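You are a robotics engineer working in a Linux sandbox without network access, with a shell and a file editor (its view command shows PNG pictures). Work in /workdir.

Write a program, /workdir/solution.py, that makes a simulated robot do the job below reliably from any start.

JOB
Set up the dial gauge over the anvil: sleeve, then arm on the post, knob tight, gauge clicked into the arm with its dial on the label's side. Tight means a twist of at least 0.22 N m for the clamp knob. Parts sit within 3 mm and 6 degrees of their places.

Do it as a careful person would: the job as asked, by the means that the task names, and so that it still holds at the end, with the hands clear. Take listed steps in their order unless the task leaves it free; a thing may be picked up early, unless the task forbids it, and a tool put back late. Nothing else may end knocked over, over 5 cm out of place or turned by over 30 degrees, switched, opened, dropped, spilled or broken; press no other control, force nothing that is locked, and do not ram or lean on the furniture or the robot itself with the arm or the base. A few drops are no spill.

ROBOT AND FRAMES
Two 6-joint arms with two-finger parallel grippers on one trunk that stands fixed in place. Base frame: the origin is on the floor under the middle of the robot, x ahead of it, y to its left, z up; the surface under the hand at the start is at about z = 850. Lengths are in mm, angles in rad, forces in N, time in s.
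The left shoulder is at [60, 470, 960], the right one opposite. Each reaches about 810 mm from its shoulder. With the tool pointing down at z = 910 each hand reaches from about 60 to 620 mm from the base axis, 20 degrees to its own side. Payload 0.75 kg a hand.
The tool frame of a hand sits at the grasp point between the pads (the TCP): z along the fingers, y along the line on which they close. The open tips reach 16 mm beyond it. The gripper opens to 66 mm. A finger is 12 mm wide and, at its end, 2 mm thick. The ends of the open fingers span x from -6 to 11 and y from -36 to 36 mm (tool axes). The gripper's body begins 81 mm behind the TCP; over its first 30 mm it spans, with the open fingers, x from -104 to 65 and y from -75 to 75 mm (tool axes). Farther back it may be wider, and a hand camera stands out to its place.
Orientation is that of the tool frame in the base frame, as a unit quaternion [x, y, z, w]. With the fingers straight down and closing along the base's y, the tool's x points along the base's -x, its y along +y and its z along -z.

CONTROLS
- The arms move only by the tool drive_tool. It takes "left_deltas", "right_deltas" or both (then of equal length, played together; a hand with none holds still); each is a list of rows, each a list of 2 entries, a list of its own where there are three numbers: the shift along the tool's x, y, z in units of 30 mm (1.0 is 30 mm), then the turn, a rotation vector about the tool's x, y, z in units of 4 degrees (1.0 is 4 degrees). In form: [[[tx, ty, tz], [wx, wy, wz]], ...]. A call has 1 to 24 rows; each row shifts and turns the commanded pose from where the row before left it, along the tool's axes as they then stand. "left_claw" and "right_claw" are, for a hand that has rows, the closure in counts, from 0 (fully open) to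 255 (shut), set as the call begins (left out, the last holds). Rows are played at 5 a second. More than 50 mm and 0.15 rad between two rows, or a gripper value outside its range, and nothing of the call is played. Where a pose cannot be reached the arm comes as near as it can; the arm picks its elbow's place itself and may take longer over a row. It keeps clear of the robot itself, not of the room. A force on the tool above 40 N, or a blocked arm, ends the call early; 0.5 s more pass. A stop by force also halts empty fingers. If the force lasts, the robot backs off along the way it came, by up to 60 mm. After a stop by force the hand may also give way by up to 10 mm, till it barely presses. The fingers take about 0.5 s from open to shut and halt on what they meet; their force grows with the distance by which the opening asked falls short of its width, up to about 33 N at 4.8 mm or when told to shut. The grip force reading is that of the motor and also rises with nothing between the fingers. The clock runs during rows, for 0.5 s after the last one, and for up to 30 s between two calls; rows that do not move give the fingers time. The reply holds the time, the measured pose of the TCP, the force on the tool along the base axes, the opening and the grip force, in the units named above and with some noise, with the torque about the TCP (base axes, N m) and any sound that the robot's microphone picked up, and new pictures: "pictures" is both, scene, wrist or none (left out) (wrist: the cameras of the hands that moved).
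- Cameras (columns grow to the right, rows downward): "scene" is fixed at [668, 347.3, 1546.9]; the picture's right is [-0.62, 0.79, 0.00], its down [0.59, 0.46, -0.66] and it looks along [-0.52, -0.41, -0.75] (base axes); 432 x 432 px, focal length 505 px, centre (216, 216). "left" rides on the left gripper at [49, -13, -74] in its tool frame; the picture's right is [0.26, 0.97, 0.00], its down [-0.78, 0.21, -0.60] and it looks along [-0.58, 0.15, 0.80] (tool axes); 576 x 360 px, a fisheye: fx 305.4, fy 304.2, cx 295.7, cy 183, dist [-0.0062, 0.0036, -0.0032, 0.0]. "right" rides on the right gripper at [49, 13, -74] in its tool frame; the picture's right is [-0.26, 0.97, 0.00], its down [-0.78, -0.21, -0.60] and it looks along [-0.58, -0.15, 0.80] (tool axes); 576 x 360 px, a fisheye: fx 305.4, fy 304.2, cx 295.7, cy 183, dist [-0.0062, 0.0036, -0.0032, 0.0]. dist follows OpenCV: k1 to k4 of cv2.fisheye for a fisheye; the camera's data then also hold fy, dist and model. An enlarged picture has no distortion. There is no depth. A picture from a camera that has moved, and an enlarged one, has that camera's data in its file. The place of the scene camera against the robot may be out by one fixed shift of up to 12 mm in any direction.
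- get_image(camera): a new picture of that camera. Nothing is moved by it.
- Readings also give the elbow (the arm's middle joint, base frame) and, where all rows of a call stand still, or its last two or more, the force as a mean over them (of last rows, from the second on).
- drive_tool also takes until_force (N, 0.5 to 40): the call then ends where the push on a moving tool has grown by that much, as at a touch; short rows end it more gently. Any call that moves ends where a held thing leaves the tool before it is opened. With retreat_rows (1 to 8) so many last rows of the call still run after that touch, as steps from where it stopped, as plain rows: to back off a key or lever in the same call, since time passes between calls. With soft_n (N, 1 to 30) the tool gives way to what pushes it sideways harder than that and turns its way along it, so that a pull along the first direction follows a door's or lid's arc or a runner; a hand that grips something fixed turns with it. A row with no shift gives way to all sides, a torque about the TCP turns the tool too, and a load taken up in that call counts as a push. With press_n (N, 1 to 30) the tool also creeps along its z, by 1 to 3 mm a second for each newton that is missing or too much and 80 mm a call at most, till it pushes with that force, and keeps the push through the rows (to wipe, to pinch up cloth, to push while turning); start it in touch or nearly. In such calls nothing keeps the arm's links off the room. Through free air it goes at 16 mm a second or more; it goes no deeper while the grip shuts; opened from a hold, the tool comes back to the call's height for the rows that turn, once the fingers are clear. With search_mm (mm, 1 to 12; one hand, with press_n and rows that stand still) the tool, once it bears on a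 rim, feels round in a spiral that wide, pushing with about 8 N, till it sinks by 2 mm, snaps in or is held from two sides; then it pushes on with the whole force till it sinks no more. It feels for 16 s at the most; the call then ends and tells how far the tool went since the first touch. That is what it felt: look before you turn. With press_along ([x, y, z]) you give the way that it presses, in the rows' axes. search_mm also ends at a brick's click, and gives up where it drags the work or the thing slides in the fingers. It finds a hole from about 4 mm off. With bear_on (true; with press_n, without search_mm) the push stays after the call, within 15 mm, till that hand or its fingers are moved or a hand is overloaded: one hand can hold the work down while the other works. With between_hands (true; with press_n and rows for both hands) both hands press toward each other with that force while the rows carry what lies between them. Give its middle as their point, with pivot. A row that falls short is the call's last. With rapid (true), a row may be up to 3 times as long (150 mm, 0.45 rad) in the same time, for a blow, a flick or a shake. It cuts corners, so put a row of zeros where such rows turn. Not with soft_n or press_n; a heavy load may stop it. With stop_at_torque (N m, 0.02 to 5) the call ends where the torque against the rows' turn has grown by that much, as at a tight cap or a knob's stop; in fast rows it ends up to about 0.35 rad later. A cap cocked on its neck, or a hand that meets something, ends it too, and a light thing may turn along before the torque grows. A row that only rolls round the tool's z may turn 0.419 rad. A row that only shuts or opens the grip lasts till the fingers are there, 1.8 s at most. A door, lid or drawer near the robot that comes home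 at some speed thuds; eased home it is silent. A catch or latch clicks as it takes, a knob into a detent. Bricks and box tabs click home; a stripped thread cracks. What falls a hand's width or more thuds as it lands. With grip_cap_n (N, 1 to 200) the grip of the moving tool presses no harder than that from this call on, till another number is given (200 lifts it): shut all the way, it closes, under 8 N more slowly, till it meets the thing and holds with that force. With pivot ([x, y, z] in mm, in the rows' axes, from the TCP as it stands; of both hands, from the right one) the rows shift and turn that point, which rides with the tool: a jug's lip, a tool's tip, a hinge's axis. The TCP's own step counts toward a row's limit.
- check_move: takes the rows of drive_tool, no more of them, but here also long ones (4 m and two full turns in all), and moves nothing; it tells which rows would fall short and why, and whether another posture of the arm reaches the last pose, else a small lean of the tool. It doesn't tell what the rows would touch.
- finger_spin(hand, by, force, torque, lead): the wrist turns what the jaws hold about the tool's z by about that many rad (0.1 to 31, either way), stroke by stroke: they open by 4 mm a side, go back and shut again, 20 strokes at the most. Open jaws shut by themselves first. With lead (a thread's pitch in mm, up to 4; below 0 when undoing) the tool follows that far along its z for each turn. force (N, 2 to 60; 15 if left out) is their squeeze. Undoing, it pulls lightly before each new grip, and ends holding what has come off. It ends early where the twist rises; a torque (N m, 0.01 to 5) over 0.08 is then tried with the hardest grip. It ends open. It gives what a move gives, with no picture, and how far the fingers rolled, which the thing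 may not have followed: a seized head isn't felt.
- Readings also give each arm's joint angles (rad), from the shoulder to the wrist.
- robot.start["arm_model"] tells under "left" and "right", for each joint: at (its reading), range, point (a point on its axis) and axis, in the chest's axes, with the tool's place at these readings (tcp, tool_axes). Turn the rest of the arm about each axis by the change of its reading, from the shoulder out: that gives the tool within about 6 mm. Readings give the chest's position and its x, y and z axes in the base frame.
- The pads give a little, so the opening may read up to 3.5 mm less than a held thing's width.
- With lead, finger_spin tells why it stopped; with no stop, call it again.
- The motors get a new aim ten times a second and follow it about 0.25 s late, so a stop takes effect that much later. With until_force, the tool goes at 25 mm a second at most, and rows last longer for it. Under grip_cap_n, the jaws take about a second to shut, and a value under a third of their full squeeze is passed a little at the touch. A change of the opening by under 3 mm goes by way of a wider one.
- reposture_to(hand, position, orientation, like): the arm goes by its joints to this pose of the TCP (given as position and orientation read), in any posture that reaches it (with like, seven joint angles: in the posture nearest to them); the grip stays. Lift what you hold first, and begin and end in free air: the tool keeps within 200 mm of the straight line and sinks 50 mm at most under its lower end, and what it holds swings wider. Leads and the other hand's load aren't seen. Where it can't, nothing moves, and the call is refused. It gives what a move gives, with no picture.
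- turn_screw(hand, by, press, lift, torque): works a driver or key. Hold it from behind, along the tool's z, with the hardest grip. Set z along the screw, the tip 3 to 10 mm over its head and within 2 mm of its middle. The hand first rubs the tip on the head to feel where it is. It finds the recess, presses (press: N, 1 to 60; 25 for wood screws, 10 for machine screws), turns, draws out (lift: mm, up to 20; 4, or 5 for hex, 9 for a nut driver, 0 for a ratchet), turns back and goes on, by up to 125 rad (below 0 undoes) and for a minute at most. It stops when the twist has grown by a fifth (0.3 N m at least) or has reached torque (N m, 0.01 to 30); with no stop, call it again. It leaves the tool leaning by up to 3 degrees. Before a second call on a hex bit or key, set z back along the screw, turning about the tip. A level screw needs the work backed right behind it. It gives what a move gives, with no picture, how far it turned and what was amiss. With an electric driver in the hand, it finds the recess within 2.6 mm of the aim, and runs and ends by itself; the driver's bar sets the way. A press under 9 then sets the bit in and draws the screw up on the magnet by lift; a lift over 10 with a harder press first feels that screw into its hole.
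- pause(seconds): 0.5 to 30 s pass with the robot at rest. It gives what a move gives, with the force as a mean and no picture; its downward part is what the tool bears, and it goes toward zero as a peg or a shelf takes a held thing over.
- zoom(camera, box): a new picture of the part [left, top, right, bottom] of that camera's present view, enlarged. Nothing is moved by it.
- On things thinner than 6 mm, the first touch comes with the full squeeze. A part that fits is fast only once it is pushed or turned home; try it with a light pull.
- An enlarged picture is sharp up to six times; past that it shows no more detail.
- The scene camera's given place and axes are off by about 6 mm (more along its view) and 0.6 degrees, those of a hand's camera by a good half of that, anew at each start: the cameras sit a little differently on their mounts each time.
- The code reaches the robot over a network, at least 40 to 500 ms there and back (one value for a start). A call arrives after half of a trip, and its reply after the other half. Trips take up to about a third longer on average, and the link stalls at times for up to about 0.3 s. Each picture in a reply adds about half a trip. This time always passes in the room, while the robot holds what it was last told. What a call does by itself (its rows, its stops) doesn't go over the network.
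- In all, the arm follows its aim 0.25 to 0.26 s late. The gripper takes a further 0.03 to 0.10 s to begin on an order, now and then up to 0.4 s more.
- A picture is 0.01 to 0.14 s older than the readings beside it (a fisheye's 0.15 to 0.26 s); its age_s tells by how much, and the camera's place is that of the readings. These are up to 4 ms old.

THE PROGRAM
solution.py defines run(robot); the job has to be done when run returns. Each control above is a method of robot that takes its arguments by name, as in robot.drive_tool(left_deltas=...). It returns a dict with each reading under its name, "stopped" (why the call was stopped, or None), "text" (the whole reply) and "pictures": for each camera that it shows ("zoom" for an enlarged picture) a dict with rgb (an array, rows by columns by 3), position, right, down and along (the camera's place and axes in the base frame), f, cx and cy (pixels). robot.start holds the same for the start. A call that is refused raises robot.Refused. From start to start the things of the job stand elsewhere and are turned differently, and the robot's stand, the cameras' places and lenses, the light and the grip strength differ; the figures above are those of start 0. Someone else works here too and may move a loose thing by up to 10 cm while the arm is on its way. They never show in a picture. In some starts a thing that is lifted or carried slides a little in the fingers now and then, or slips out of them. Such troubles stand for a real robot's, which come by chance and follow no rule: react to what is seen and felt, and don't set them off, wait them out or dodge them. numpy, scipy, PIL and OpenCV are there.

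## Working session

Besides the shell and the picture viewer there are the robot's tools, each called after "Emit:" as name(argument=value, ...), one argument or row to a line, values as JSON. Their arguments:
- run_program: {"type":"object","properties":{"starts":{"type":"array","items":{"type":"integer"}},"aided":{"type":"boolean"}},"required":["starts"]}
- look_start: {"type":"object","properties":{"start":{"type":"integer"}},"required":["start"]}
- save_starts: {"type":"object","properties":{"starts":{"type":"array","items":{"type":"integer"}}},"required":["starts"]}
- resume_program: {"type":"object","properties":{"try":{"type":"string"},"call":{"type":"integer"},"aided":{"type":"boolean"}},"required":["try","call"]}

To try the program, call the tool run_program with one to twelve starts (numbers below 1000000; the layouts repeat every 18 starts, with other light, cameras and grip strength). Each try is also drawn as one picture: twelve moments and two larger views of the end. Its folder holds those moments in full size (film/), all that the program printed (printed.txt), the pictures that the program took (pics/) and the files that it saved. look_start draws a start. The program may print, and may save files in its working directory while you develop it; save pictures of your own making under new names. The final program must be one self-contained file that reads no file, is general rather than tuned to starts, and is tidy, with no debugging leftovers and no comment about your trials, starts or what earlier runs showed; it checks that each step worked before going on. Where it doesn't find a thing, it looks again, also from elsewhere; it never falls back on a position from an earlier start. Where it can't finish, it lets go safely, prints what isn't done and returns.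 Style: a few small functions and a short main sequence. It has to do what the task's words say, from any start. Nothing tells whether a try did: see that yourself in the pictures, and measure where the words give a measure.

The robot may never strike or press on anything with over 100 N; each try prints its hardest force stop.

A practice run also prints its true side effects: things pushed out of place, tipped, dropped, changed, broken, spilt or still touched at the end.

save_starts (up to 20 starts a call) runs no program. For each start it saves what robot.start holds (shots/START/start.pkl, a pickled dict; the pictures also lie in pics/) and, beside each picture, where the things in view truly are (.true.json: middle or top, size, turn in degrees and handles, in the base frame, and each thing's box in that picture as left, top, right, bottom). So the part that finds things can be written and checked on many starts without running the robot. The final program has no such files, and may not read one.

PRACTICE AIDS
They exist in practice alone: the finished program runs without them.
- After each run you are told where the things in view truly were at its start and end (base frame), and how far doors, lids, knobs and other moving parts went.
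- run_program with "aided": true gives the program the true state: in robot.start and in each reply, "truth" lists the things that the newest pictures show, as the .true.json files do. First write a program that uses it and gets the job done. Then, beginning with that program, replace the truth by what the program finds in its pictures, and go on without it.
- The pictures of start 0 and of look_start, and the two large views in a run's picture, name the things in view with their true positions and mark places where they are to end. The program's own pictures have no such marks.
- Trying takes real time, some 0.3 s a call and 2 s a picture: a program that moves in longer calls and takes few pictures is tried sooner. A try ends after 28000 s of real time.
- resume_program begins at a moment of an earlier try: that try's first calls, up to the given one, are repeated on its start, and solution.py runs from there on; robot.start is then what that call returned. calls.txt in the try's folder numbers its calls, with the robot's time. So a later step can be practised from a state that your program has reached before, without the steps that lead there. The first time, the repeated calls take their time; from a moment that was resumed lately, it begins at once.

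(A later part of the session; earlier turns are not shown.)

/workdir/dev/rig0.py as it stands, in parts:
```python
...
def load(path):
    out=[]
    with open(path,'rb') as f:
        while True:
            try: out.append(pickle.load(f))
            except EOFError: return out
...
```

```bash
cd /workdir && cat src/f_m_find.py src/g_plan.py src/h_steps.py
```

```text
# ---------------------------------------------------------------- finding

FOUND = 0.52
SPOTS = [(420, 0), (310, 130), (310, -130), (460, 170), (460, -170), (350, 280), (290, 0), (500, 0)]


def likely_poses(view, hidden, shape, lie):
    """The few poses at which the outline of a shape, lying one way, best matches a view."""
    far, span, found = 4000.0, np.array(GRID.shape[1::-1]) // 2, []
    plan = View({"rgb": np.zeros(GRID.shape), "position": GRID[0, 0] + (lie.heights[0] + far) * Z,
                 "right": Y, "down": X, "along": -Z, "f": far / CELL, "cx": 0.5, "cy": 0.5})
    slopes = Slopes(*(onto_grid(view, view.tone, hidden, height) for height in lie.heights))
    middle = apply(lie.pose, shape.points).mean(0) * (1, 1, 0)
    for yaw in np.radians(np.arange(0, lie.period, 10)):
        pose = shift(*GRID[span[1], span[0]]) @ turn(Z, yaw) @ shift(*-middle) @ lie.pose
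        edges = Edges(plan, shape, inv(plan.pose) @ pose, most=120)
        votes = slopes.vote(*edges.placed(inv(plan.pose) @ pose)[1:], edges.step, span)
        for _ in range(6):
            v, u = np.unravel_index(votes.argmax(), votes.shape)
            found.append((votes[v, u], shift((v - span[1]) * CELL, (u - span[0]) * CELL) @ pose))
            votes[max(v - 12, 0):v + 13, max(u - 12, 0):u + 13] = 0
    kept = []
    for _, pose in sorted(found, key=lambda f: -f[0]):
        if len(kept) < 6 and all(np.linalg.norm(step_of(inv(pose) @ other) * (1, 1, 1, 14, 14, 14)) > 20 for other in kept):
            kept.append(pose)
    return kept


def search(view, shape, poses, hiders, tilt):
    """Of the fits from some poses, the best: its score, scaled down by how much of the thing is hidden, and its pose."""
    best = (0.0, poses[0])
    for pose in poses:
        found, score = locate(view, shape, inv(view.pose) @ pose, doubt(pose, 10, 2 * tilt, tilt, 10), hiders, 0.04)
        shown = (len(Edges(view, shape, found, hiders).points) / max(len(Edges(view, shape, found).points), 1)
                 * view.holds(view.project(apply(found, shape.points))).mean())
        best = max(best, (score * np.sqrt(shown), view.pose @ found), key=lambda b: b[0])
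    return best


def with_spindle(view, pose, hiders):
    """The pose of a gauge's case, turned about the dial to where a view shows the spindle; None if that is not plain."""
    turns, evidence = np.radians(np.arange(0, 360, 2.5)), []
    for angle in turns:
        turned = inv(view.pose) @ pose @ turn(X, angle)
        edges = Edges(view, SPINDLE, turned, hiders + [(CASE, turned)])
        evidence.append((edges.agreement(turned, 3) - 0.15) * len(edges.points))
    best = np.argmax(evidence)
    rival = np.array(evidence)[np.abs(wrap(turns - turns[best])) > 0.3].max()
    return pose @ turn(X, turns[best]) if evidence[best] > max(14, 1.4 * rival) else None


def scan_for_gauge(cell, view, hiders):
    poses = [pose for lie in cell.gauge.lies for pose in likely_poses(view, covered(view, hiders), CASE, lie)]
    score, pose = search(view, CASE, poses, hiders, 4)
    if cell.rest.pose is not None:
        standing = [inv(view.pose) @ cell.rest.pose @ IN_REST @ spin for spin in spins(48)]
        standing.sort(key=lambda p: -Edges(view, CASE, p, hiders).agreement(p, 6))
        upright = search(view, CASE, [view.pose @ p for p in standing[:4]], hiders, 1)
        if upright[0] > score:
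            return upright
    turned = with_spindle(view, pose, hiders) if score > FOUND else None
    return (min(score, FOUND), pose) if turned is None else (score, turned)


def scan(cell, hand, view, thing):
    """The pose at which a view shows a thing that may be anywhere, or None. A near miss is kept as a hint."""
    hiders = cell.hiders(hand, view, thing)
    if thing is cell.gauge:
        score, pose = scan_for_gauge(cell, view, hiders)
    else:
        outline = Shape(*thing.shape.solids[:3])
        poses = [pose for lie in thing.lies for pose in likely_poses(view, covered(view, hiders), outline, lie)]
        score, pose = search(view, thing.shape, poses, hiders, 5 if thing is cell.stand else 1.5)
        if thing is cell.stand:
            score, pose = search(view, thing.shape, [pose @ spin for spin in spins(4)], hiders, 5)
    if score > FOUND - 0.06:
        thing.hint = pose[:2, 3]
    return pose if score > FOUND else None


def take_in(cell, hand, view):
    """Look in a view for every thing whose place is not known."""
    for thing in cell.things:
        if thing.pose is None and thing not in cell.mounted:
            thing.pose = scan(cell, hand, view, thing)
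    cell.chart(hand, view)


def lookouts(cell, thing, hands):
    """Hands and poses to look from: at a thing's hint and all over the bench by turns, each time from a new side."""
    tried = []
    for spot in SPOTS * 2:
        for point in ([spot] if thing.hint is None else [thing.hint, spot]):
            for yaw, hand in product((45, 100, -10, 150, -60), sorted(hands, key=lambda h: -h.sign * point[1])):
                pose = shift(*point, BENCH) @ turn(Z, -hand.sign * np.radians(yaw)) @ shift(-115, 0, 215) @ turn(Y, 3.0)
                new = all(np.linalg.norm(step_of(inv(pose) @ old) * (1, 1, 1, 90, 90, 90)) > 60 for old in tried)
                if new and pose[0, 3] > 150 and joint_margin(hand.joints(pose)) > 0.1:
                    tried.append(pose)
                    yield hand, pose
                    break


def find(cell, thing):
    """Look from one place after another till the place of a thing is known."""
    for hand, pose in lookouts(cell, thing, cell.hands):
        if thing.pose is not None:
            return
        go(cell, hand, pose, OPEN)
        view = cell.look(hand)
        cell.bearings(hand, view, cell.stand)
        take_in(cell, hand, view)
    if thing.pose is None:
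        raise Trouble(f"the {thing.name} was not found")


def sight_stand(cell, hand):
    """A view of the stand, the tool's reading with it, and the tool's pose in the stand's frame."""
    for _, pose in lookouts(cell, cell.stand, [hand]):
        go(cell, hand, pose, OPEN)
        view = hand.picture()
        hand.calibrate(view)
        found = scan(cell, hand, view, cell.stand)
        if found is not None:
            return view, hand.read, inv(found) @ hand.pose
    raise Trouble(f"the {hand.side} camera did not find the stand")


def find_stand(cell):
    """Find the stand with both hands and put it where their readings agree best. All else is measured from it."""
    sightings = [sight_stand(cell, hand) for hand in cell.hands]
    read, seen = (np.array([complex(*apply(s[k], x * X)[:2]) for s in sightings for x in (-40, 40)]) for k in (1, 2))
    yaw = np.angle(np.vdot(seen - seen.mean(), read - read.mean()))
    middle = read.mean() - np.exp(1j * yaw) * seen.mean()
    cell.stand.pose = shift(middle.real, middle.imag, BENCH) @ turn(Z, yaw)
    for hand, (view, reading, tool) in zip(cell.hands, sightings):
        hand.learn(cell.stand.pose @ tool, reading)
        view.pose = cell.stand.pose @ tool @ hand.mount
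        take_in(cell, hand, view)


# ---------------------------------------------------------------- choosing a hand, a grasp and a way

HOVER = 55.0
# A hand and a grasp, the thing's pose in the tool's frame, the pose that it is taken to, and what it is put into there.
Move = namedtuple("Move", "merit hand grasp grip goal base")


def opening_for(grasp):
    return min(OPEN, grasp.width + 16)


def clearance(tool, opening, points):
    """The least distance from the hand at a pose to some points."""
    points = apply(inv(tool), points)
    points = points[(np.abs(points - (-20, 0, -60)) < (105, 95, 100)).all(1)]
    return min(lump.distance(points) for lump in gripper(opening))


def merit(hand, tool, opening, obstacles, rise):
    """How well a hand can come down to a pose from so far above it; -inf if it can't."""
    margin = min(joint_margin(hand.joints(shift(z=z) @ tool)) for z in (0, rise))
    if margin < 0.04:
        return -np.inf
    lowest = [apply(tool, lump.corners)[:, 2].min() - BENCH for lump in gripper(opening)]
    if min(lowest) < 0.5 or min(lowest[2:]) < 10:
        return -np.inf
    room = min(clearance(shift(z=z) @ tool, opening, obstacles) for z in (0, rise / 3, rise * 2 / 3, rise))
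    return -np.inf if room < 0.5 else 12 * np.log(min(room, 12) / 12) + 40 * min(margin - 0.25, 0)


def outlook(hand, tool, points, hiders):
    """The share of some points that the camera of a hand at a pose sees past some shapes in the tool's frame."""
    points = apply(inv(tool @ hand.mount), points)
    rays = points / np.maximum(points[:, 2:], 1)
    clear = first_hits([(shape, inv(hand.mount) @ at) for shape, at in hiders], rays)[0] > points[:, 2]
    return np.mean(clear & (np.abs(rays[:, :2]) < 0.6).all(1))


def holds(thing, pose, ways, obstacles, rise=HOVER):
    """Those of some ways (hand, number of the grasp) that can hold a thing at a pose: the merit and the pose's best twin."""
    found = {}
    for hand, k in ways:
        grasp = thing.grasps[k]
        best = max(((merit(hand, pose @ twin @ grasp.tool, opening_for(grasp), obstacles, rise), pose @ twin)
                    for twin in thing.twins), key=lambda m: m[0])
        if best[0] > -np.inf:
            found[hand, k] = best[0] + grasp.worth / 2, best[1]
    return found


def best_ways(table):
    """The best few ways for each hand."""
    ranked = sorted(table, key=lambda way: -table[way][0])
    return [way for side in ("left", "right") for way in [w for w in ranked if w[0].side == side][:24]]


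def link(thing, start, here, there, base):
    """The best move from a pose to another with a way that holds the thing at both."""
    moves = [Move(-np.inf, *[None] * 5)]
    for hand, k in (way for way in here if way in there):
        (a, picked), (b, placed) = here[hand, k], there[hand, k]
        twin = inv(picked) @ start
        moves.append(Move(a + b, hand, thing.grasps[k], inv(thing.grasps[k].tool) @ twin, placed @ twin, base))
    return max(moves, key=lambda move: move.merit)


def free_poses(cell, thing):
    """Poses on the free bench in front of the arms, with the thing lying the way up that it does now."""
    lie = max(thing.lies, key=lambda lie: lie.pose[2, :3] @ thing.pose[2, :3])
    free = (cell.palest > 0.62).astype(np.uint8)
    room, others = cv2.distanceTransform(free, cv2.DIST_L2, 3) * CELL, cKDTree(cell.obstacles(thing)[:, :2])
    turns = spins(1 if len(thing.twins) > 1 else 12)
    for x, y, spin in product(range(260, 400, 25), range(-160, 161, 40), turns):
        pose = shift(x, y, BENCH) @ spin @ lie.pose
        points = apply(pose, thing.cloud)[:, :2]
        cells = np.rint((points - GRID[0, 0, :2]) / CELL).astype(int)
        if room[cells[:, 0], cells[:, 1]].min() > 10 and others.query(points)[0].min() > 22:
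            yield pose


def plan(cell, thing, goal, rise, clutter):
    """The next move toward a goal: straight there, or first to where the thing can be taken anew."""
    obstacles = np.vstack([cell.obstacles(thing), clutter])
    ways = list(product(cell.hands, range(len(thing.grasps))))
    here, there = holds(thing, thing.pose, ways, obstacles), holds(thing, goal, ways, cell.obstacles(thing), rise)
    near = apply(cell.stand.pose, cell.stand.cloud[::8])
    for (hand, k), (score, pose) in there.items():
        grasp = thing.grasps[k]
        hiders = [(thing.shape, inv(grasp.tool)), (Shape(*gripper(grasp.width)[:4]), np.eye(4))]
        there[hand, k] = score + 60 * min(outlook(hand, shift(z=rise - 16) @ pose @ grasp.tool, near, hiders) - 0.35, 0), pose
    best = link(thing, thing.pose, here, there, cell.stand)
    if best.merit > -22:
        return best
    stations = [(pose, None) for pose in free_poses(cell, thing)]
    if thing is cell.gauge and cell.rest.pose is not None:
        stations += [(cell.rest.pose @ IN_REST @ spin, cell.rest) for spin in spins(24)]
    for pose, base in stations:
        first = link(thing, thing.pose, here, holds(thing, pose, best_ways(here), obstacles), base)
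        if first.merit > best.merit + 12:
            second = link(thing, pose, holds(thing, pose, best_ways(there), obstacles), there, cell.stand)
            onward = max(second.merit, -200 - np.linalg.norm(pose[:2, 3] - (300, -60)) / 5) - (20 if base else 12)
            best = max(best, first._replace(merit=first.merit + onward), key=lambda move: move.merit)
    return best


def vantage(cell, hand, thing, tool):
    """A pose back from the given one, and turned like it, from which the hand's camera sees most of a thing."""
    lumps = np.vstack([lump.corners for lump in gripper(OPEN)] + ([apply(hand.grip, hand.held.cloud)] if hand.held else []))
    hiders = [(hand.fingers()[0], np.eye(4))] + ([(hand.held.shape, hand.grip)] if hand.held else [])
    points, low = apply(thing.pose, thing.cloud[::8]), cell.obstacles(hand.held)[:, 2].max() + 14

    def worth(pose):
        if joint_margin(hand.joints(pose)) < 0.03 or apply(pose, lumps)[:, 2].min() < low:
            return -1.0
        return outlook(hand, pose, points, hiders) - np.linalg.norm((pose - tool)[:3, 3]) / 600
    steps = (-60, -30, 0, 30, 60)
    return max((shift(x, y, z) @ tool for x in steps for y in steps for z in (20, 50, 80, 110)), key=worth)


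# ---------------------------------------------------------------- handling



def park(cell, hand):
    home = frame(at=(230, 380 * hand.sign, 1080)) @ turn(Y, np.pi)
    if np.linalg.norm(hand.pose[:3, 3] - home[:3, 3]) > 40:
        hand.travel(home, cell.level())


def go(cell, hand, goal, opening=None):
    """Take a hand to a pose, with the other one out of its way."""
    for other in cell.hands:
        if other is not hand:
            park(cell, other)
    hand.travel(goal, cell.level(hand.held), opening)


def pick(cell, thing, move):
    hand = move.hand
    go(cell, hand, shift(z=HOVER) @ thing.pose @ inv(move.grip), opening_for(thing))
    for _ in range(2):
        if not cell.track(hand, cell.look(hand), thing):
            raise Trouble(f"the {thing.name} is not where it was")
        tool = thing.pose @ inv(move.grip)
        hand.settle(shift(z=24) @ tool, 1.5, 3)
    hand.line(tool, 6)
    hand.jaws(0)
    if not -5 < hand.width - thing.width < 3:
        raise Trouble(f"the fingers missed the {thing.name}")
    hand.held, hand.grip = thing, inv(hand.pose) @ thing.pose
    hand.line(shift(z=HOVER) @ tool, 8)
    cell.look(hand)


def miss(pose, goal):
    """How far a pose is to the side of a goal, and by what angle it is turned from it."""
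    return np.linalg.norm((pose - goal)[:2, 3]), np.linalg.norm(step_of(inv(goal) @ pose)[3:])


def line_up(cell, hand, base, goal):
    """Bring the held thing to a pose over another, by sight."""
    for _ in range(4):
        hand.settle(goal @ inv(hand.grip))
        if not cell.bearings(hand, cell.look(hand), base, near=True):
            raise Trouble(f"the {base.name} is not seen")
        aside, angle = miss(hand.held.pose, goal)
        if aside < 0.9 and angle < 0.025:
            break


def release(cell, hand):
    thing = hand.held
    thing.pose = hand.pose @ hand.grip
    hand.jaws(opening_for(thing))
    hand.held = None
    hand.line(shift(z=HOVER) @ hand.pose, 8)
```

```bash
cd /workdir && cat dev/devrun.py dev/ovs.py dev/plan3.py dev/det4.py dev/det6.py solution.py; ls runs; cat shots/2/pics/*scene*.true.json | head -80
```

```text
"""dev hooks: logging, overlays, aided survey"""
import os,time,pickle,numpy as np,cv2
import main as M
from main import *
from rig0 import Log
import models0
np.set_printoptions(precision=1,suppress=True,linewidth=200,floatmode='fixed')
OUT=None; ROBOT=None
def say(*a):
    print(f'[{ROBOT.n}]',*a,file=OUT,flush=True)
NAME={id(getattr(M,n)):n.lower() for n in 'STAND REST SLEEVE ARM KNOB GAUGE'.split()}
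def six(t): return step_of(t)*[1,1,1,57.3,57.3,57.3]
def hook(robot):
    global OUT,ROBOT
    OUT=open('out.txt','w'); ROBOT=Log(robot); os.makedirs('ov',exist_ok=True)
    sight=Cell.sight; loc=M.locate; last={}
    def locate(view,shape,guess,spread,others=(),*a,**k):
        p,s=loc(view,shape,guess,spread,others,*a,**k); last['r']=(p,s,others,guess); return p,s
    M.locate=locate; fit0=M.fit
    def fit(view,shape,guess,spread,others=(),*a,**k):
        p,s=fit0(view,shape,guess,spread,others,*a,**k); last['r']=(p,s,others,guess); return p,s
    M.fit=fit
    def sight2(self,hand,view,thing,*a):
        last.clear(); before=thing.pose; r=sight(self,hand,view,thing,*a)
        if last:
            p,s,others,g=last['r']; e=Edges(view,thing.shape,p,others,most=3000)
            if not hasattr(view,'ov'): view.ov=view.rgb[...,::-1].copy()
            if len(e.points):
              for q,sg in zip(e.placed(p)[1],e.signed): cv2.circle(view.ov,tuple((q*16).astype(int)),12,((0,255,0) if sg else (255,0,255)) if r is not None else (0,0,255),-1,cv2.LINE_AA,4)
            cv2.imwrite(f'ov/{ROBOT.n:03d}.jpg',view.ov)
            w=view.pose@p; c=hand.pose[:3,3]; d=np.r_[apply(w@inv(before),c)-c,six(w@inv(before))[3:]]
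            say('  see',hand.side[0],thing.name,f'{s:.2f}',len(e.points),d,'' if r is not None else 'REJECTED')
        return r
    Cell.sight=sight2
    drive=Hand.drive
    def drive2(self,rows,opening=None,**o):
        r=drive(self,rows,opening,**o); R=self.reply; s=self.side
        if VERBOSE[0] or r or o: say('   drive',s[0],len(rows),o or '',self.pose[:3,3],'err',self.read[:3,3]-forward(s,self.aim)[:3,3],'F',np.array(R[s+'_contact_force']),'T',R[s+'_wrist_torque'],'w',self.width,r or '',extra(R))
        return r
    Hand.drive=drive2
    return ROBOT
VERBOSE=[True]
def extra(R):
    return ' | '.join(l for l in R['text'].split('\n') if not l.startswith(('left','right','t:','chest','truth')))[:400]
def truth_survey(cell,truth):
    key={'gauge stand':'stand','gauge rest':'rest','height sleeve':'sleeve','gauge arm':'arm','clamp knob':'knob','dial gauge':'gauge'}
    for t in truth:
        if t['name'] in key: getattr(cell,key[t['name']]).pose=models0.true_pose(t)
    cell.stand.pose=cell.stand.pose.copy(); cell.stand.pose[2,3]=850
    for h in cell.hands: park(cell,h)
    c=cell.stand.pose[:3,3]
    for h in cell.hands:
        go(cell,h,frame(at=(c[0]-150,h.sign*max(h.sign*c[1]+40,10),1040))@turn(Z,-h.sign*(.25+.5*(h.sign*c[1]<-30)))@turn(Y,np.pi))
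        v=h.picture(); g=inv(h.mount)
        p,s=locate(v,Shape(*gripper(66)[:2]),g,doubt(h.pose,3,3,.3,.3),[(Shape(*gripper(66)[2:4]),g)],.1); h.mount=inv(p); v.pose=h.pose@h.mount
        say('mount',h.side,s,six(inv(g)@p))
        f=cell.sight(h,v,cell.stand,doubt(cell.stand.pose,5,5,5,5,h.pose[:3,3])/9,.22); h.learn(cell.stand.pose@inv(f)@h.pose); cell.bearings(h,v,cell.stand); say('hand',h.offset,six(frame(h.twist))[3:])
def all_truth(start):
    import json,glob
    d={}
    for f in glob.glob(f'/workdir/shots/{start%18}/pics/*.true.json'):
        j=json.load(open(f)); j=j if isinstance(j,list) else j.get('things',j.get('truth'))
        for t in j: d[t['name']]=t
    return list(d.values())
def start_no(): return int(os.getcwd().split('start')[-1])

def save(cell,name,**extra):
    d={'n':ROBOT.n,'things':{t.name:{k:v for k,v in vars(t).items() if k in('pose','done','shape','cloud')} for t in cell.things},'extra':extra,'clutter':cell.clutter,
       'hands':[{k:(v.name if k=='held' and v else v) for k,v in vars(h).items() if k not in('robot','reply')} for h in cell.hands]}
    pickle.dump(d,open(f'ck_{name}.pkl','wb')); say('checkpoint',name)
def restore(robot,run,name):
    import glob
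    folder=glob.glob(f'/workdir/runs/{run}*')[0]; d=pickle.load(open(f'{folder}/ck_{name}.pkl','rb'))
    class R: start=pickle.load(open(f'/workdir/shots/0/start.pkl','rb'))
    cell=Cell(R); by={t.name:t for t in cell.things}; ROBOT.n=d['n']; cell.clutter=d['clutter']
    for n,v in d['things'].items(): vars(by[n]).update(v)
    for h,v in zip(cell.hands,d['hands']): vars(h).update(v); h.held=by.get(v['held']); h.robot=robot
    return cell,d['extra']
import sys,glob,cv2; sys.path.insert(0,'/workdir/dev')
from sheet import sheet
f=sorted(glob.glob(glob.glob('/workdir/runs/'+sys.argv[1]+'*')[0]+'/ov/*.jpg')); n=[int(x.split('/')[-1][:-4]) for x in f]
sel=eval(sys.argv[2]) if len(sys.argv)>2 else n
k=[i for i,x in enumerate(n) if x in sel]
sheet([cv2.imread(f[i]) for i in k],out='/workdir/tmp/a.png',cols=int(sys.argv[3]) if len(sys.argv)>3 else 4,size=int(sys.argv[4]) if len(sys.argv)>4 else 450,labels=[n[i] for i in k])
from plan1 import *
def chart(cell,n):
    S=cell.stand.pose; P=np.ones(GRID.shape[:2],np.float32); P[(GRID[...,0]<S[0,3]-195)|(GRID[...,1]<S[1,3]-210)]=.45; L=P.copy()
    for t in all_truth(n):
        if t['name'] in('parts scale','ink pad'):
            q=apply(inv(shift(*t['centre'])@turn(Z,np.radians(t['yaw']))),GRID); m=(np.abs(q[...,:2])<np.array(t['size'][:2])/2).all(2); P[m]=L[m]=.1
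    cell.palest,cell.latest=P,L
def one(n):
    cell=make(n); S=cell.stand.pose; chart(cell,n); out=[]
    if n==14: cell.gauge.pose=cell.gauge.pose@shift(z=-43)@turn(Y,np.pi)
    for t,place,rise in [(cell.sleeve,SLEEVE_SEAT,72),(cell.arm,ARM_SEAT,37),(cell.knob,KNOB_SEAT@shift(z=8.5),25),(cell.gauge,ARM_SEAT@IN_ARM,68)]:
        s=t.name+':'; t0=time.time()
        if n==0 and t is cell.gauge: t.pose=shift(*t.pose[:2,3],850)@turn(Z,np.arctan2(t.pose[1,2],t.pose[0,2])+np.pi)@t.lies[1].pose
        for leg in range(4):
            m=plan(cell,t,S@place,rise,cell.clutter())
            if m.hand is None: s+=' NONE'; break
            tool=t.pose@inv(m.grip); room=clearance(tool,opening_for(m.grasp),np.vstack([cell.obstacles(t),cell.clutter()]))
            s+=f" {m.hand.side[0]}{m.merit:.0f}(room {min(room,99):.0f} lean {np.degrees(np.arccos(-tool[2,2])):.0f}/{np.degrees(np.arccos(-(m.goal@inv(m.grip))[2,2])):.0f})>"+(m.base.name if m.base else f'{m.goal[0,3]:.0f},{m.goal[1,3]:.0f}')
            if m.base is cell.stand: break
            t.pose=m.goal
        cell.mount(t,place); out.append(s+f' {time.time()-t0:.0f}s')
    return f'{n} '+' | '.join(out)
if __name__=='__main__':
    import multiprocessing as mp
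    with mp.Pool(2) as p:
        for r in p.imap(one,eval(sys.argv[1])): print(r,flush=True)
"""cache calibrated views with the from-truth scores"""
from det2 import *
def prep(s):
    L=load(glob.glob(f'runs/02[12]_start{s}/log.pkl')[0])
    class R: start=L[0][2]
    cell=Cell(R); T=truth(s); out=[]
    if s%18==14: T['gauge']=T['gauge']@shift(z=-43)@turn(Y,np.pi)
    Z_=[(k['camera'],r) for n,k,r in L if n=='zoom']
    for t in cell.things: t.pose=T[t.name]
    for i in [0,1,3,5,6,10,11,13,15,16]:
        h=cell.hands[Z_[i][0]=='right']; pic=Z_[i][1]['pictures']['zoom']; v=View(pic); h.read=v.pose@inv(h.given_mount); h.width=66
        if h.mount is h.given_mount:
            g=inv(h.given_mount); p,sc=locate(v,Shape(*gripper(66)[:2]),g,doubt(h.pose,3,3,.3,.3),[(Shape(*gripper(66)[2:4]),g)],.1); h.mount=inv(p)
        raw=h.read@h.mount; v.pose=h.pose@h.mount; S=cell.stand
        p,a=locate(v,S.shape,inv(v.pose)@S.pose,doubt(S.pose,10,10,5,5,h.pose[:3,3]),cell.hiders(h,v,S),.15)
        if a<.55: continue
        h.learn(S.pose@inv(v.pose@p)@h.pose); v.pose=h.pose@h.mount
        sc={t.name:search(v,t.shape,[t.pose],cell.hiders(h,v,t),1.5 if s%18 or t.name!='gauge' else 5) for t in cell.things}
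        out.append(dict(s=s,i=i,pic=pic,pose=v.pose,raw=raw,mount=h.mount,T=T,sc=sc))
    return out
if __name__=='__main__':
    import multiprocessing as mp
    cv2.setNumThreads(1)
    with mp.Pool(2) as p: D=sum(p.map(prep,[18,19,20,21,22,23,24,25,26,27,30,32,34,35]),[])
    pickle.dump(D,open('tmp/views.pkl','wb'))
    for n in key.values(): print(n,np.histogram([d['sc'][n][0] for d in D],[0,.3,.45,.5,.55,.6,.7,1.1])[0])
"""end-to-end scan on the cached views: right / wrong / missed"""
from det2 import *
D=pickle.load(open('tmp/views.pkl','rb'))
class R: start=pickle.load(open('/workdir/shots/0/start.pkl','rb'))
cell=Cell(R)
def test(k,n):
    d=D[k]; v=View(d['pic']); v.pose=d['raw'] if n=='stand' else d['pose']; t=getattr(cell,n); h=cell.hands[0]; h.mount=d['mount']
    before=True
    for o in cell.things:
        before&=o is not t
        o.pose=d['T'][o.name] if before else None
    true=v.pose@inv(d['pose'])@d['sc'][n][1]
    a,P=scan(cell,h,v,t,5 if n=='stand' else 1.5)
    ok=np.linalg.norm((P-true)[:3,3])<(25 if n=='stand' else 12) and (n not in('arm','stand','gauge') or np.linalg.norm(six(inv(P)@true)[3:])<20)
    return d['s'],d['i'],round(d['sc'][n][0],2),round(a,2),ok,int(np.linalg.norm((P-true)[:3,3])),int(np.linalg.norm(six(inv(P)@true)[3:]))
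if __name__=='__main__':
    import multiprocessing as mp
    cv2.setNumThreads(1)
    for n in sys.argv[1:]:
        ks=list(range(len(D)))[::2 if n=='gauge' else 3]; t0=time.time()
        with mp.Pool(2) as p: r=p.starmap(test,[(k,n) for k in ks])
        f=lambda L:[tuple(float(y) if isinstance(y,float) else y for y in x[:4]+x[5:]) for x in L]
        print(n,'visible',sum(x[2]>.55 for x in r),'found',sum(x[4] and x[3]>.52 for x in r),'missed',f([x for x in r if x[2]>.58 and not(x[4] and x[3]>.52)]),'FALSE',f([x for x in r if not x[4] and x[3]>.47]),f'{(time.time()-t0)/len(ks)*2:.1f}s')
import sys; sys.path.insert(0,'/workdir/dev')
import devrun
from devrun import *
def run(robot):
    robot=hook(robot); cell=Cell(robot); VERBOSE[0]=False
    cell.level=lambda t=None: 1000
    for h in cell.hands:
      for x,y,yaw in [(420,0,45),(420,0,0),(350,270,-45),(470,170,0),(470,170,45),(420,0,90),(290,120,90),(290,120,135),(470,170,90),(350,270,90)]:
        go(cell,h,shift(x,y*h.sign,BENCH)@turn(Z,-h.sign*np.radians(yaw))@shift(-220,0,230)@turn(Y,np.radians(195)))
        h.picture()
002_start1
003_start1
004_start1
005_start11
006_start0
006_start16
006_start3
007_start0
007_start12
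007_start14
007_start15
007_start16
007_start17
007_start2
007_start3
007_start5
007_start6
007_start8
007_start9
008_start11
008_start2
008_start7
009_start11
009_start2
010_start15
011_start15
012_start9
013_start5
014_start2
014_start5
015_start2
016_start2
017_start2
018_start2
019_start2
020_start2
021_start18
021_start19
021_start20
021_start21
021_start22
021_start23
021_start24
021_start25
021_start26
022_start27
022_start30
022_start32
022_start34
022_start35
{"time_s": 0.0, "things": [{"name": "height sleeve", "centre": [304.0, 110.0, 867.0], "size": [34.0, 34.0, 35.0], "yaw": -25.0, "tilt": 0, "foot_top_z": [850.0, 885.0], "box": [306, 256, 335, 293]}, {"name": "gauge arm", "centre": [285.0, 21.0, 859.0], "size": [99.0, 32.0, 18.0], "yaw": 20.0, "tilt": 0, "foot_top_z": [850.0, 868.0], "box": [218, 265, 292, 321]}, {"name": "clamp knob", "centre": [261.0, -82.0, 863.0], "size": [34.0, 34.0, 27.0], "yaw": -175.0, "tilt": 0, "foot_top_z": [850.0, 877.0], "box": [162, 289, 188, 319]}, {"name": "dial gauge", "centre": [330.0, -111.0, 860.0], "size": [56.0, 21.0, 111.0], "yaw": -179.0, "tilt": 90, "foot_top_z": [850.0, 871.0], "box": [132, 335, 220, 385]}, {"name": "gauge stand", "centre": [405.0, -85.0, 902.0], "size": [124.0, 84.0, 105.0], "yaw": -90.0, "tilt": 0, "foot_top_z": [850.0, 955.0], "box": [161, 317, 301, 432]}, {"name": "gauge rest", "centre": [390.0, -220.0, 876.0], "size": [64.0, 64.0, 52.0], "yaw": -90.0, "tilt": 0, "foot_top_z": [850.0, 902.0], "box": [60, 374, 146, 432]}, {"name": "parts scale tare button", "centre": [514.0, 45.0, 869.0], "handles": [[514.0, 45.0, 871.0]], "moves": "slides", "axis": [0.0, 0.0, -1.0], "now": -0.0, "shut_open": [0.0, 2.0], "box": [383, 408, 401, 424]}, {"name": "lot card", "centre": [535.0, -65.0, 851.0], "size": [127.0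, 76.0, 2.0], "yaw": -86.0, "tilt": 0, "foot_top_z": [849.0, 853.0]}, {"name": "gap gauge", "centre": [550.0, 248.0, 882.0], "size": [50.0, 44.0, 5.0], "yaw": -82.0, "tilt": 0, "foot_top_z": [880.0, 885.0]}, {"name": "parts scale", "centre": [600.0, 100.0, 859.0], "size": [170.0, 220.0, 18.0], "yaw": -90.0, "tilt": 0, "foot_top_z": [850.0, 868.0], "box": [361, 371, 432, 432]}, {"name": "granite surface plate", "centre": [550.0, 280.0, 865.0], "size": [150.0, 100.0, 30.0], "yaw": -90.0, "tilt": 0, "foot_top_z": [850.0, 880.0]}, {"name": "ink pad", "centre": [600.0, -200.0, 858.0], "size": [110.0, 144.0, 16.0], "yaw": -90.0, "tilt": 0, "foot_top_z": [850.0, 866.0]}, {"name": "gauge block", "centre": [574.0, 320.0, 884.0], "size": [35.0, 20.0, 9.0], "yaw": -84.0, "tilt": 0, "foot_top_z": [880.0, 889.0]}]}
```

View /workdir/start0/pics/000_scene.png

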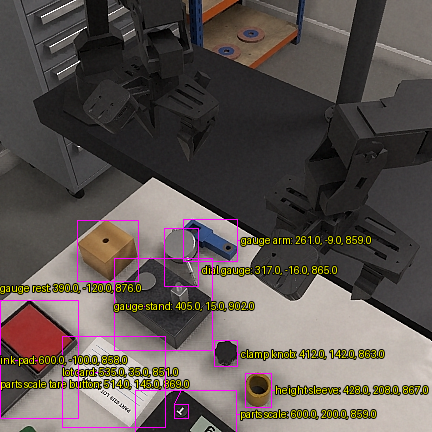

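```bash
cd /workdir && cat dev/plan1.py dev/models0.py dev/det2.py dev/rig0.py && grep -h "drive" runs/020_start2/out.txt | cut -c1-420 | tail -12; grep -h "drive" runs/019_start2/out.txt | cut -c1-200 | tail -30
```

```text
import sys,pickle,time; sys.path.insert(0,'/workdir/dev')
from devrun import *
key={'gauge stand':'stand','gauge rest':'rest','height sleeve':'sleeve','gauge arm':'arm','clamp knob':'knob','dial gauge':'gauge'}
def make(n):
    class R: start=pickle.load(open(f'/workdir/shots/{n}/start.pkl','rb'))
    cell=Cell(R)
    for t in all_truth(n):
        if t['name'] in key: getattr(cell,key[t['name']]).pose=models0.true_pose(t)
    cell.stand.pose[2,3]=850
    return cell
if __name__=='__main__':
  for n in range(18):
    cell=make(n); S=cell.stand.pose; G=cell.gauge
    for t,g in [(cell.sleeve,S@shift(0,POST,39)),(cell.arm,S@shift(0,POST,74)@turn(Z,-np.pi/2)),(cell.knob,S@shift(0,POST,92))]:
        t.pose=g; cell.stand.join(t)
    goal=S@shift(0,ANVIL,124); obs=cell.obstacles(G)
    s=f'{n:2d} stand {S[:2,3]} gauge {G.pose[:3,3]} stem {-G.pose[:3,2]} face {-G.pose[2,0]:.1f}'
    for h in cell.hands:
        a=np.array([merit(h,G.pose@g.tool,66,obs,45) for g in G.grasps])>-np.inf; b=np.array([merit(h,goal@g.tool,66,obs,60) for g in G.grasps])>-np.inf
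        a0=np.array([merit(h,G.pose@g.tool,66,obs[:0],45) for g in G.grasps])>-np.inf
        s+=f' | {h.side[0]} pick {a.sum()}({a0.sum()}) place {b.sum()} both {(a&b).sum()}'
    print(s)
from vis import *
ACROSS=turn(Y,-np.pi/2)  # prism axis z -> -x
def stand(p):
    return Shape(Solid(rectangle(-42,42,-62,62),0,p['h'],'dark'),
      Solid(rectangle(-p['pw'],p['pw'],p['py']-p['pw'],p['py']+p['pw']),p['h'],p['pt'],'steel'),
      Solid(circle(p['sr'],0,p['py']),p['pt'],p['st'],'steel'),
      Solid(circle(p['ar'],0,p['ay']),p['at']-0.9,p['at'],'steel'),
      Solid(rectangle(p['l0'],p['l1'],-p['lw'],p['lw']),42,42.2,'white',ACROSS))
def arm(p):
    return Shape(Solid(rectangle(-p['b0'],p['b1'],-16,16),0,p['H'],'blue',hole=rectangle(-p['q'],p['q'],-p['q'],p['q']),chamfer=p['c']),Solid(rectangle(p['b1'],99-p['b0'],-p['w'],p['w']),p['h0'],p['h'],'blue',hole=circle(p['rh'],p['d'])),
      Solid(circle(p['r1'],p['d']),p['h'],p['h']+.1,'yellow',hole=circle(p['r0'],p['d'])))
def sleeve(p):
    return Shape(Solid(circle(17),0,p['h'],'yellow',hole=circle(p['r']),chamfer=p['c']))
def knob(p):
    return Shape(Solid(circle(17,lobes=7,depth=p['d']),p['h0'],p['h1'],'dark'),Solid(circle(p['r']),0,p['h0'],'dark'))
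def gauge(p):
    # origin dial centre on the stem axis, z up (stem down), dial toward -x
    return Shape(Solid(circle(p['rb']),-p['back'],p['bz'],'steel',ACROSS),Solid(circle(28),p['bz'],p['f'],'dark',ACROSS),Solid(circle(p['rd']),p['f'],p['f']+.2,'white',ACROSS),
      Solid(circle(p['rc']),-p['c'],-26,'steel'),Solid(circle(4),-p['s'],-p['c'],'steel'),Solid(circle(p['rp']),-p['t'],-p['s'],'steel'),Solid(circle(p['rt']),26,p['top'],'steel'))
def rest(p):
    return Shape(Solid(rectangle(-32,32,-32,32),0,52,'wood'),Solid(circle(p['r']),52,52.1,'hole'))
M={'gauge stand':(stand,dict(h=36.1,pw=8.6,py=37,pt=91,sr=4,st=104.1,ar=16,ay=-33,at=42,l0=8,l1=26,lw=46.1)),
 'gauge arm':(arm,dict(b0=16,b1=30,w=10.7,h=17,h0=0,H=18,q=9,c=1.6,rh=4.2,r1=8.5,r0=5.6,d=70)),
 'height sleeve':(sleeve,dict(h=34.7,r=12.5,c=1.5)),
 'clamp knob':(knob,dict(d=2.5,h0=13,h1=26,r=11)),
 'dial gauge':(gauge,dict(rb=27,back=10,bz=7,f=11,rd=25,rc=7,c=32,s=54.2,rp=2,t=77,rt=4,top=34)),
 'gauge rest':(rest,dict(r=4.5))}
def true_pose(t):
    n=t['name']; c=np.array(t['centre']); y=np.radians(t['yaw'])
    if n=='gauge stand': return frame(at=c-[0,0,52])@turn(Z,y+np.pi/2)
    if n=='gauge arm': return frame(at=c-[0,0,9])@turn(Z,y)@shift(-33.5)
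    if n=='dial gauge':
        if t['tilt']<30: return frame(at=c)@turn(Z,y+np.pi/2)@shift(z=21.5)
        if t['tilt']<85 or abs(c[2]-861)<.6: return frame(at=c)@turn(Z,y+np.pi/2)@turn(Y,-np.radians(t['tilt']))@shift(z=21.5)
        return frame(at=c)@turn(Z,y+np.pi/2)@turn(Y,np.pi/2)@shift(z=21.5)
    return frame(at=[c[0],c[1],850])@turn(Z,y)
import sys,time,glob; sys.path.insert(0,'/workdir/dev')
from devrun import *
from rig0 import load
key={'gauge stand':'stand','gauge rest':'rest','height sleeve':'sleeve','gauge arm':'arm','clamp knob':'knob','dial gauge':'gauge'}
def truth(s):
    T={key[t['name']]:models0.true_pose(t) for t in all_truth(s) if t['name'] in key}; T['stand'][2,3]=850
    if s%18==14: T['gauge']=T['gauge']@shift(z=-43)@turn(Y,np.pi)@np.eye(4) if 0 else T['gauge']
    return T
def one(s,views):
    L=load(glob.glob(f'runs/02[12]_start{s}/log.pkl')[0])
    class R: start=L[0][2]
    cell=Cell(R); T=truth(s); t0=time.time(); out=[]
    Z_=[(k['camera'],r) for n,k,r in L if n=='zoom']
    for i in views:
        h=cell.hands[Z_[i][0]=='right']; v=View(Z_[i][1]['pictures']['zoom']); h.read=v.pose@inv(h.given_mount); h.width=66
        if h.mount is h.given_mount:
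            g=inv(h.given_mount); p,sc=locate(v,Shape(*gripper(66)[:2]),g,doubt(h.pose,3,3,.3,.3),[(Shape(*gripper(66)[2:4]),g)],.1); h.mount=inv(p); out.append(f'mount {sc:.2f} {six(inv(g)@p)[:3]}')
        v.pose=h.pose@h.mount; o=[]
        for t in cell.things: t.pose=None
        for t in cell.things:
            a,P=scan(cell,h,v,t,5 if t.name=='stand' else 1.5)
            d=np.linalg.norm((P-T[t.name])[:3,3]); ang=np.linalg.norm(six(inv(P)@T[t.name])[3:]) if t.name in('stand','arm','gauge') else 0
            ok=d<45 and ang<20
            o.append(f"{t.name[:2]} {a:.2f}"+(f" {d:2.0f}" if ok else f" X{ang:.0f}" if d<45 else ' X' if a>.42 else ' .').ljust(5))
            if t.name=='stand':
                t.pose=T['stand']
                if ok: h.learn(T['stand']@inv(P)@h.pose); v.pose=h.pose@h.mount
            elif a>.55: t.pose=P
        out.append(f'{s} {i:2d} '+'|'.join(o))
    return '\n'.join(out)+f'  {time.time()-t0:.0f}s'
if __name__=='__main__':
    import multiprocessing as mp
    cv2.setNumThreads(1)
    with mp.Pool(2) as p:
        for r in p.starmap(one,[(s,eval(sys.argv[2])) for s in eval(sys.argv[1])]): print(r)
import pickle, numpy as np
from kin import *
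class Log:
    """dev wrapper: records all calls"""
    def __init__(s,robot):
        s.robot=robot; s.start=robot.start; s.Refused=robot.Refused; s.f=open('log.pkl','wb'); pickle.dump(('start',{},robot.start),s.f); s.n=0
    def note(s,k,v): pickle.dump((k,v,None),s.f); s.f.flush()
    def __getattr__(s,n):
        def call(**k):
            r=getattr(s.robot,n)(**k); s.n+=1
            pickle.dump((n,k,r),s.f); s.f.flush(); return r
        return call
def load(path):
    out=[]
    with open(path,'rb') as f:
        while True:
            try: out.append(pickle.load(f))
            except EOFError: return out
def read_pose(r,side):
    return frame(Rotation.from_quat(r[side+'_orientation']).as_matrix(),r[side+'_position'])
class Hand:
    def __init__(s,robot,side):
        s.robot,s.side=robot,side; s.r=robot.start; s.cmd=read_pose(s.r,side)
    @property
    def pose(s): return read_pose(s.r,s.side)
    def play(s,poses,claw=None,**k):
        for i in range(0,len(poses),24):
            rows=[]
            for p in poses[i:i+24]:
                d=step_of(inv(s.cmd)@p); rows.append([(d[:3]/30).tolist(),(d[3:]/np.radians(4)).tolist()]); s.cmd=p
            a={s.side+'_deltas':rows}
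            if claw is not None: a[s.side+'_claw']=claw
            s.r=s.robot.drive_tool(**a,**k)
            if s.r['stopped']:
                s.cmd=s.pose; return s.r['stopped']
    def swing(s,goal,claw=None,hold=2):
        a,b=inverse(s.side,s.cmd),inverse(s.side,goal)
        assert joint_margin(s.side,goal)>0,(s.side,b)
        n=1
        while True:
            ps=[forward(s.side,a+(b-a)*t) for t in np.linspace(0,1,n+1)]
            d=np.array([step_of(inv(p)@q) for p,q in zip(ps,ps[1:])])
            if np.linalg.norm(d[:,:3],axis=1).max()<30 and np.linalg.norm(d[:,3:],axis=1).max()<0.13: break
            n+=1
        return s.play(ps[1:]+[goal]*hold,claw)
    def line(s,goal,step=15,claw=None,hold=1,**k):
        d=step_of(inv(s.cmd)@goal); n=int(max(np.linalg.norm(d[:3])/step,np.linalg.norm(d[3:])/0.1))+1
        return s.play([s.cmd@motion(d*t) for t in np.linspace(0,1,n+1)[1:]]+[goal]*hold,claw,**k)
def down(p,yaw=0,tilt=0):
    """tool down at p; tool -x along yaw; tilt>0 leans the fingers toward yaw"""
    return frame(at=p)@turn(Z,yaw)@turn(Y,np.pi-tilt)
def fisheye_px(side,pose,pts):
    sg=1 if side=='left' else -1
    R=np.array([[0.26*sg,0.97,0],[-0.78,0.21*sg,-0.6],[-0.58,0.15*sg,0.8]])
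    d=(apply(inv(pose),pts)-[49,-13*sg,-74])@R.T
    rr=np.hypot(d[:,0],d[:,1]); th=np.arctan2(rr,d[:,2])
    return d[:,:2]*(th/np.maximum(rr,1e-9))[:,None]*305+[295.7,183]
def zoom_at(h,c,rad):
    pts=np.array(c)+rad*np.r_[np.eye(3),-np.eye(3)]
    u=fisheye_px(h.side,h.pose,pts); lo=u.min(0)-15; hi=u.max(0)+15
    box=[int(np.clip(lo[0],0,570)),int(np.clip(lo[1],0,350)),int(np.clip(hi[0],6,576)),int(np.clip(hi[1],6,360))]
    h.r=h.robot.zoom(camera=h.side,box=box); return h.r['pictures']['zoom']
```

```bash
cd /workdir && ls runs/020_start2 runs/019_start2; tail -c 2500 runs/020_start2/out.txt; echo; tail -c 3000 runs/019_start2/out.txt; cat > dev/calls.py <<'E'
import sys,glob; sys.path.insert(0,'/workdir/dev')
from rig0 import load
L=load(glob.glob('/workdir/runs/'+sys.argv[1]+'*')[0]+'/log.pkl')
for i in eval(sys.argv[2]):
    n,k,r=L[i]; print(i,n,{a:(b if 'deltas' not in a else len(b)) for a,b in k.items()}); print(r['text'][:int(sys.argv[3]) if len(sys.argv)>3 else 1500])
E
python3 dev/calls.py 020_start2 '[1]'
```

```text
runs/019_start2:
calls.txt
film
film.png
log.pkl
out.txt
ov
pics
printed.txt
solution.py

runs/020_start2:
calls.txt
film
film.png
log.pkl
out.txt
ov
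pics
printed.txt
solution.py
[117] [6.4, 8.4, -1.9] [407.6 -54.0 961.1]
[118] [ -1.8  -0.1 -19.5] [-0.1 -1.6 19.5 -1.3  1.6 -1.0] [6.0, 7.2, 4.9] [-0.1, 0.17, 0.04] 31.3 124.1 the right tool went since the first touch: [-2.1, 0.1, -15.4] | stopped in row 3 (right hand): it sank and bears again, or is held from two sides; the commanded pose is now the measured one [('e arm', [405.0, -80.0, 934.0], -89.0, 1), ('stand', [405.0, -85.0, 902.0], -90.0, 0)]

12, -0.21, 0.14] 30.8  
[252] 36 [-1.0  0.5  0.6 -0.3 -0.3 35.2] [-2.2, -1.2, -0.2] [0.02, -0.1, 0.13] 30.8  [('e arm', [399.0, -83.0, 934.0], -88.0), (' knob', [398.0, -49.0, 956.0], 152.0), ('stand', [400.0, -87.0, 902.0], -87.0)]
[253] 39 [ 0.7  0.9 -0.0 -0.2 -0.2 38.5] [-8.2, -9.2, -5.1] [0.06, 0.08, 0.21] 30.8  
[254] 42 [ 3.4  1.3  0.4 -0.0  0.1 41.6] [0.7, 0.4, -0.2] [-0.13, 0.18, 0.43] 30.8  
[255] 45 [ 4.4  2.6  0.7 -0.4  0.2 44.4] [-4.3, -6.1, -3.6] [-0.01, -0.2, 0.44] 30.8  [('e arm', [401.0, -86.0, 934.0], -93.0), (' knob', [403.0, -53.0, 956.0], 143.0), ('stand', [401.0, -91.0, 902.0], -92.0)]
[256] 48 [ 5.4  3.0  0.5 -0.3  0.5 47.9] [-7.2, -10.4, -5.3] [0.09, 0.03, 0.4] 30.8  
[257] 51 [ 9.1  4.5  0.3 -0.3  0.6 51.0] [-7.2, -12.1, -5.6] [0.08, -0.16, 0.39] 30.8  
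[258] 54 [ 9.6  4.8  0.5 -0.4  0.6 53.8] [5.8, 3.7, 0.5] [-0.24, 0.19, 0.54] 30.8  [('e arm', [402.0, -90.0, 934.0], -99.0), (' knob', [407.0, -57.0, 956.0], 134.0), ('stand', [402.0, -94.0, 902.0], -98.0)]
[259] 57 [ 9.6  4.8  0.5 -0.5  0.5 56.6] [1.5, 0.6, 0.1] [-0.14, 0.05, 0.54] 30.8  
[260] 60 [ 9.9  4.4  0.5 -0.3  0.6 59.6] [-2.3, -6.7, -1.6] [-0.09, 0.14, 0.56] 30.8  
[261] 63 [10.3  4.5  0.5 -0.4  0.6 63.1] [0.4, -3.1, 0.1] [-0.18, 0.12, 0.42] 30.8  [('e arm', [400.0, -89.0, 934.0], -104.0), (' knob', [408.0, -57.0, 956.0], 125.0), ('stand', [399.0, -94.0, 902.0], -102.0)]
[262] 66 [10.8  4.6  0.8 -0.4  0.6 65.9] [1.6, -1.0, 0.5] [-0.09, 0.04, 0.58] 30.8  
[263] 69 [11.1  4.6  0.8 -0.3  0.6 68.8] [2.0, -0.2, -0.2] [-0.05, 0.0, 0.62] 30.8  
[264] 72 [11.5  4.5  0.7 -0.3  0.6 71.5] [1.8, -0.7, 0.2] [-0.13, 0.04, 0.59] 30.8  [('e arm', [397.0, -88.0, 934.0], -111.0), (' knob', [408.0, -57.0, 956.0], 118.0), ('stand', [396.0, -93.0, 902.0], -109.0)]
[265] 75 [11.7  4.4  0.7 -0.5  0.7 75.1] [-7.9, -13.5, -7.3] [0.1, -0.29, 0.52] 30.8  
[266] 78 [11.9  4.4  0.8 -0.3  0.8 77.9] [3.8, 0.8, -0.6] [-0.08, 0.01, 0.64] 30.8  
[267] 81 [12.2  4.4  0.7 -0.2  0.6 80.7] [2.8, 1.2, 1.0] [-0.11, 0.02, 0.59] 30.6  [('e arm', [393.0, -87.0, 934.0], -118.0), (' knob', [409.0, -57.0, 956.0], 110.0), ('stand', [392.0, -91.0, 902.0], -117.0)]
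[268] 84 [12.3  4.8  0.7 -0.4  0.8 83.8] [-4.1, -9.0, -1.8] [0.03, -0.16, 0.57] 30.6  
[269] 87 [12.3  4.8  0.5 -0.4  1.0 87.1] [-3.8, -9.7, -2.6] [0.01, -0.08, 0.55] 30.6  
[270] 90 [12.3  5.0  0.5 -0.6  1.0 90.0] [-4.3, -9.3, -2.6] [0.05, -0.12, 0.54] 30.6  [('e arm', [389.0, -85.0, 934.0], -126.0), (' knob', [409.0, -58.0, 956.0], 101.0), ('stand', [387.0, -89.0, 902.0], -124.0)]
[271] 93 [12.3  5.2  0.6 -0.6  1.0 93.1] [-5.5, -9.0, -3.2] [0.06, -0.06, 0.57] 30.6  
[272] 96 [12.4  5.2  0.6 -0.7  1.2 95.9] [-10.6, -15.0, -5.5] [-0.02, -0.2, 0.53] 30.6  
[273] 99 [12.4  4.7  0.6 -0.6  1.0 99.0] [4.1, 0.5, 0.8] [-0.15, 0.07, 0.5] 30.6  [('e arm', [386.0, -82.0, 934.0], -133.0), (' knob', [409.0, -58.0, 956.0], 93.0), ('stand', [383.0, -86.0, 902.0], -132.0)]
[274] 102 [ 12.3   5.0   0.6  -0.7   1.0 102.0] [-5.3, -9.4, -3.1] [0.02, -0.08, 0.51] 30.6  
1 drive_tool {'right_deltas': 3, 'press_n': 10, 'search_mm': 3, 'press_along': [0.01076046905084366, 0.01679739910298668, 0.999801222268978], 'pictures': 'wrist'}
t: 124.1
left_position: [229.5, 384.1, 1079.8]
left_orientation: [-0.029, 1.0, -0.01, -0.006]
left_contact_force: [0.5, 0.1, -0.5]
left_mean force: [0.01, 0.07, 0.0]
left_wrist_torque: [-0.03, -0.02, -0.02]
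left_width: 66.0
left_grasp_force: 0.0
left_joint angles: [0.445, -0.555, 0.0, 2.016, 0.023, 1.684, 0.504]
left_elbow: [-37.0, 515.9, 1246.2]
right_position: [405.8, -54.1, 941.6]
right_orientation: [0.731, 0.682, 0.011, -0.001]
right_contact_force: [6.0, 7.2, 4.9]
right_mean force: [-1.27, 0.22, 8.66]
right_wrist_torque: [-0.1, 0.17, 0.04]
right_width: 31.3
right_grasp_force: 32.7
right_joint angles: [0.878, 0.688, 0.0, 0.923, 0.0, 1.506, 2.517]
right_elbow: [211.0, -288.1, 1154.1]
right joints allow a turn about the tool's z of: [0.524, -5.585]
the right tool went since the first touch: [-2.1, 0.1, -15.4]
chest position: [-0.2, -0.1, 960.0]
chest axes: [[1.0, 0.0, 0.0001], [0.0, 1.0, 0.0], [-0.0001, 0.0, 1.0]]
stopped in row 3 (right hand): it sank and bears again, or is held from two sides; the commanded pose is now the measured one
```

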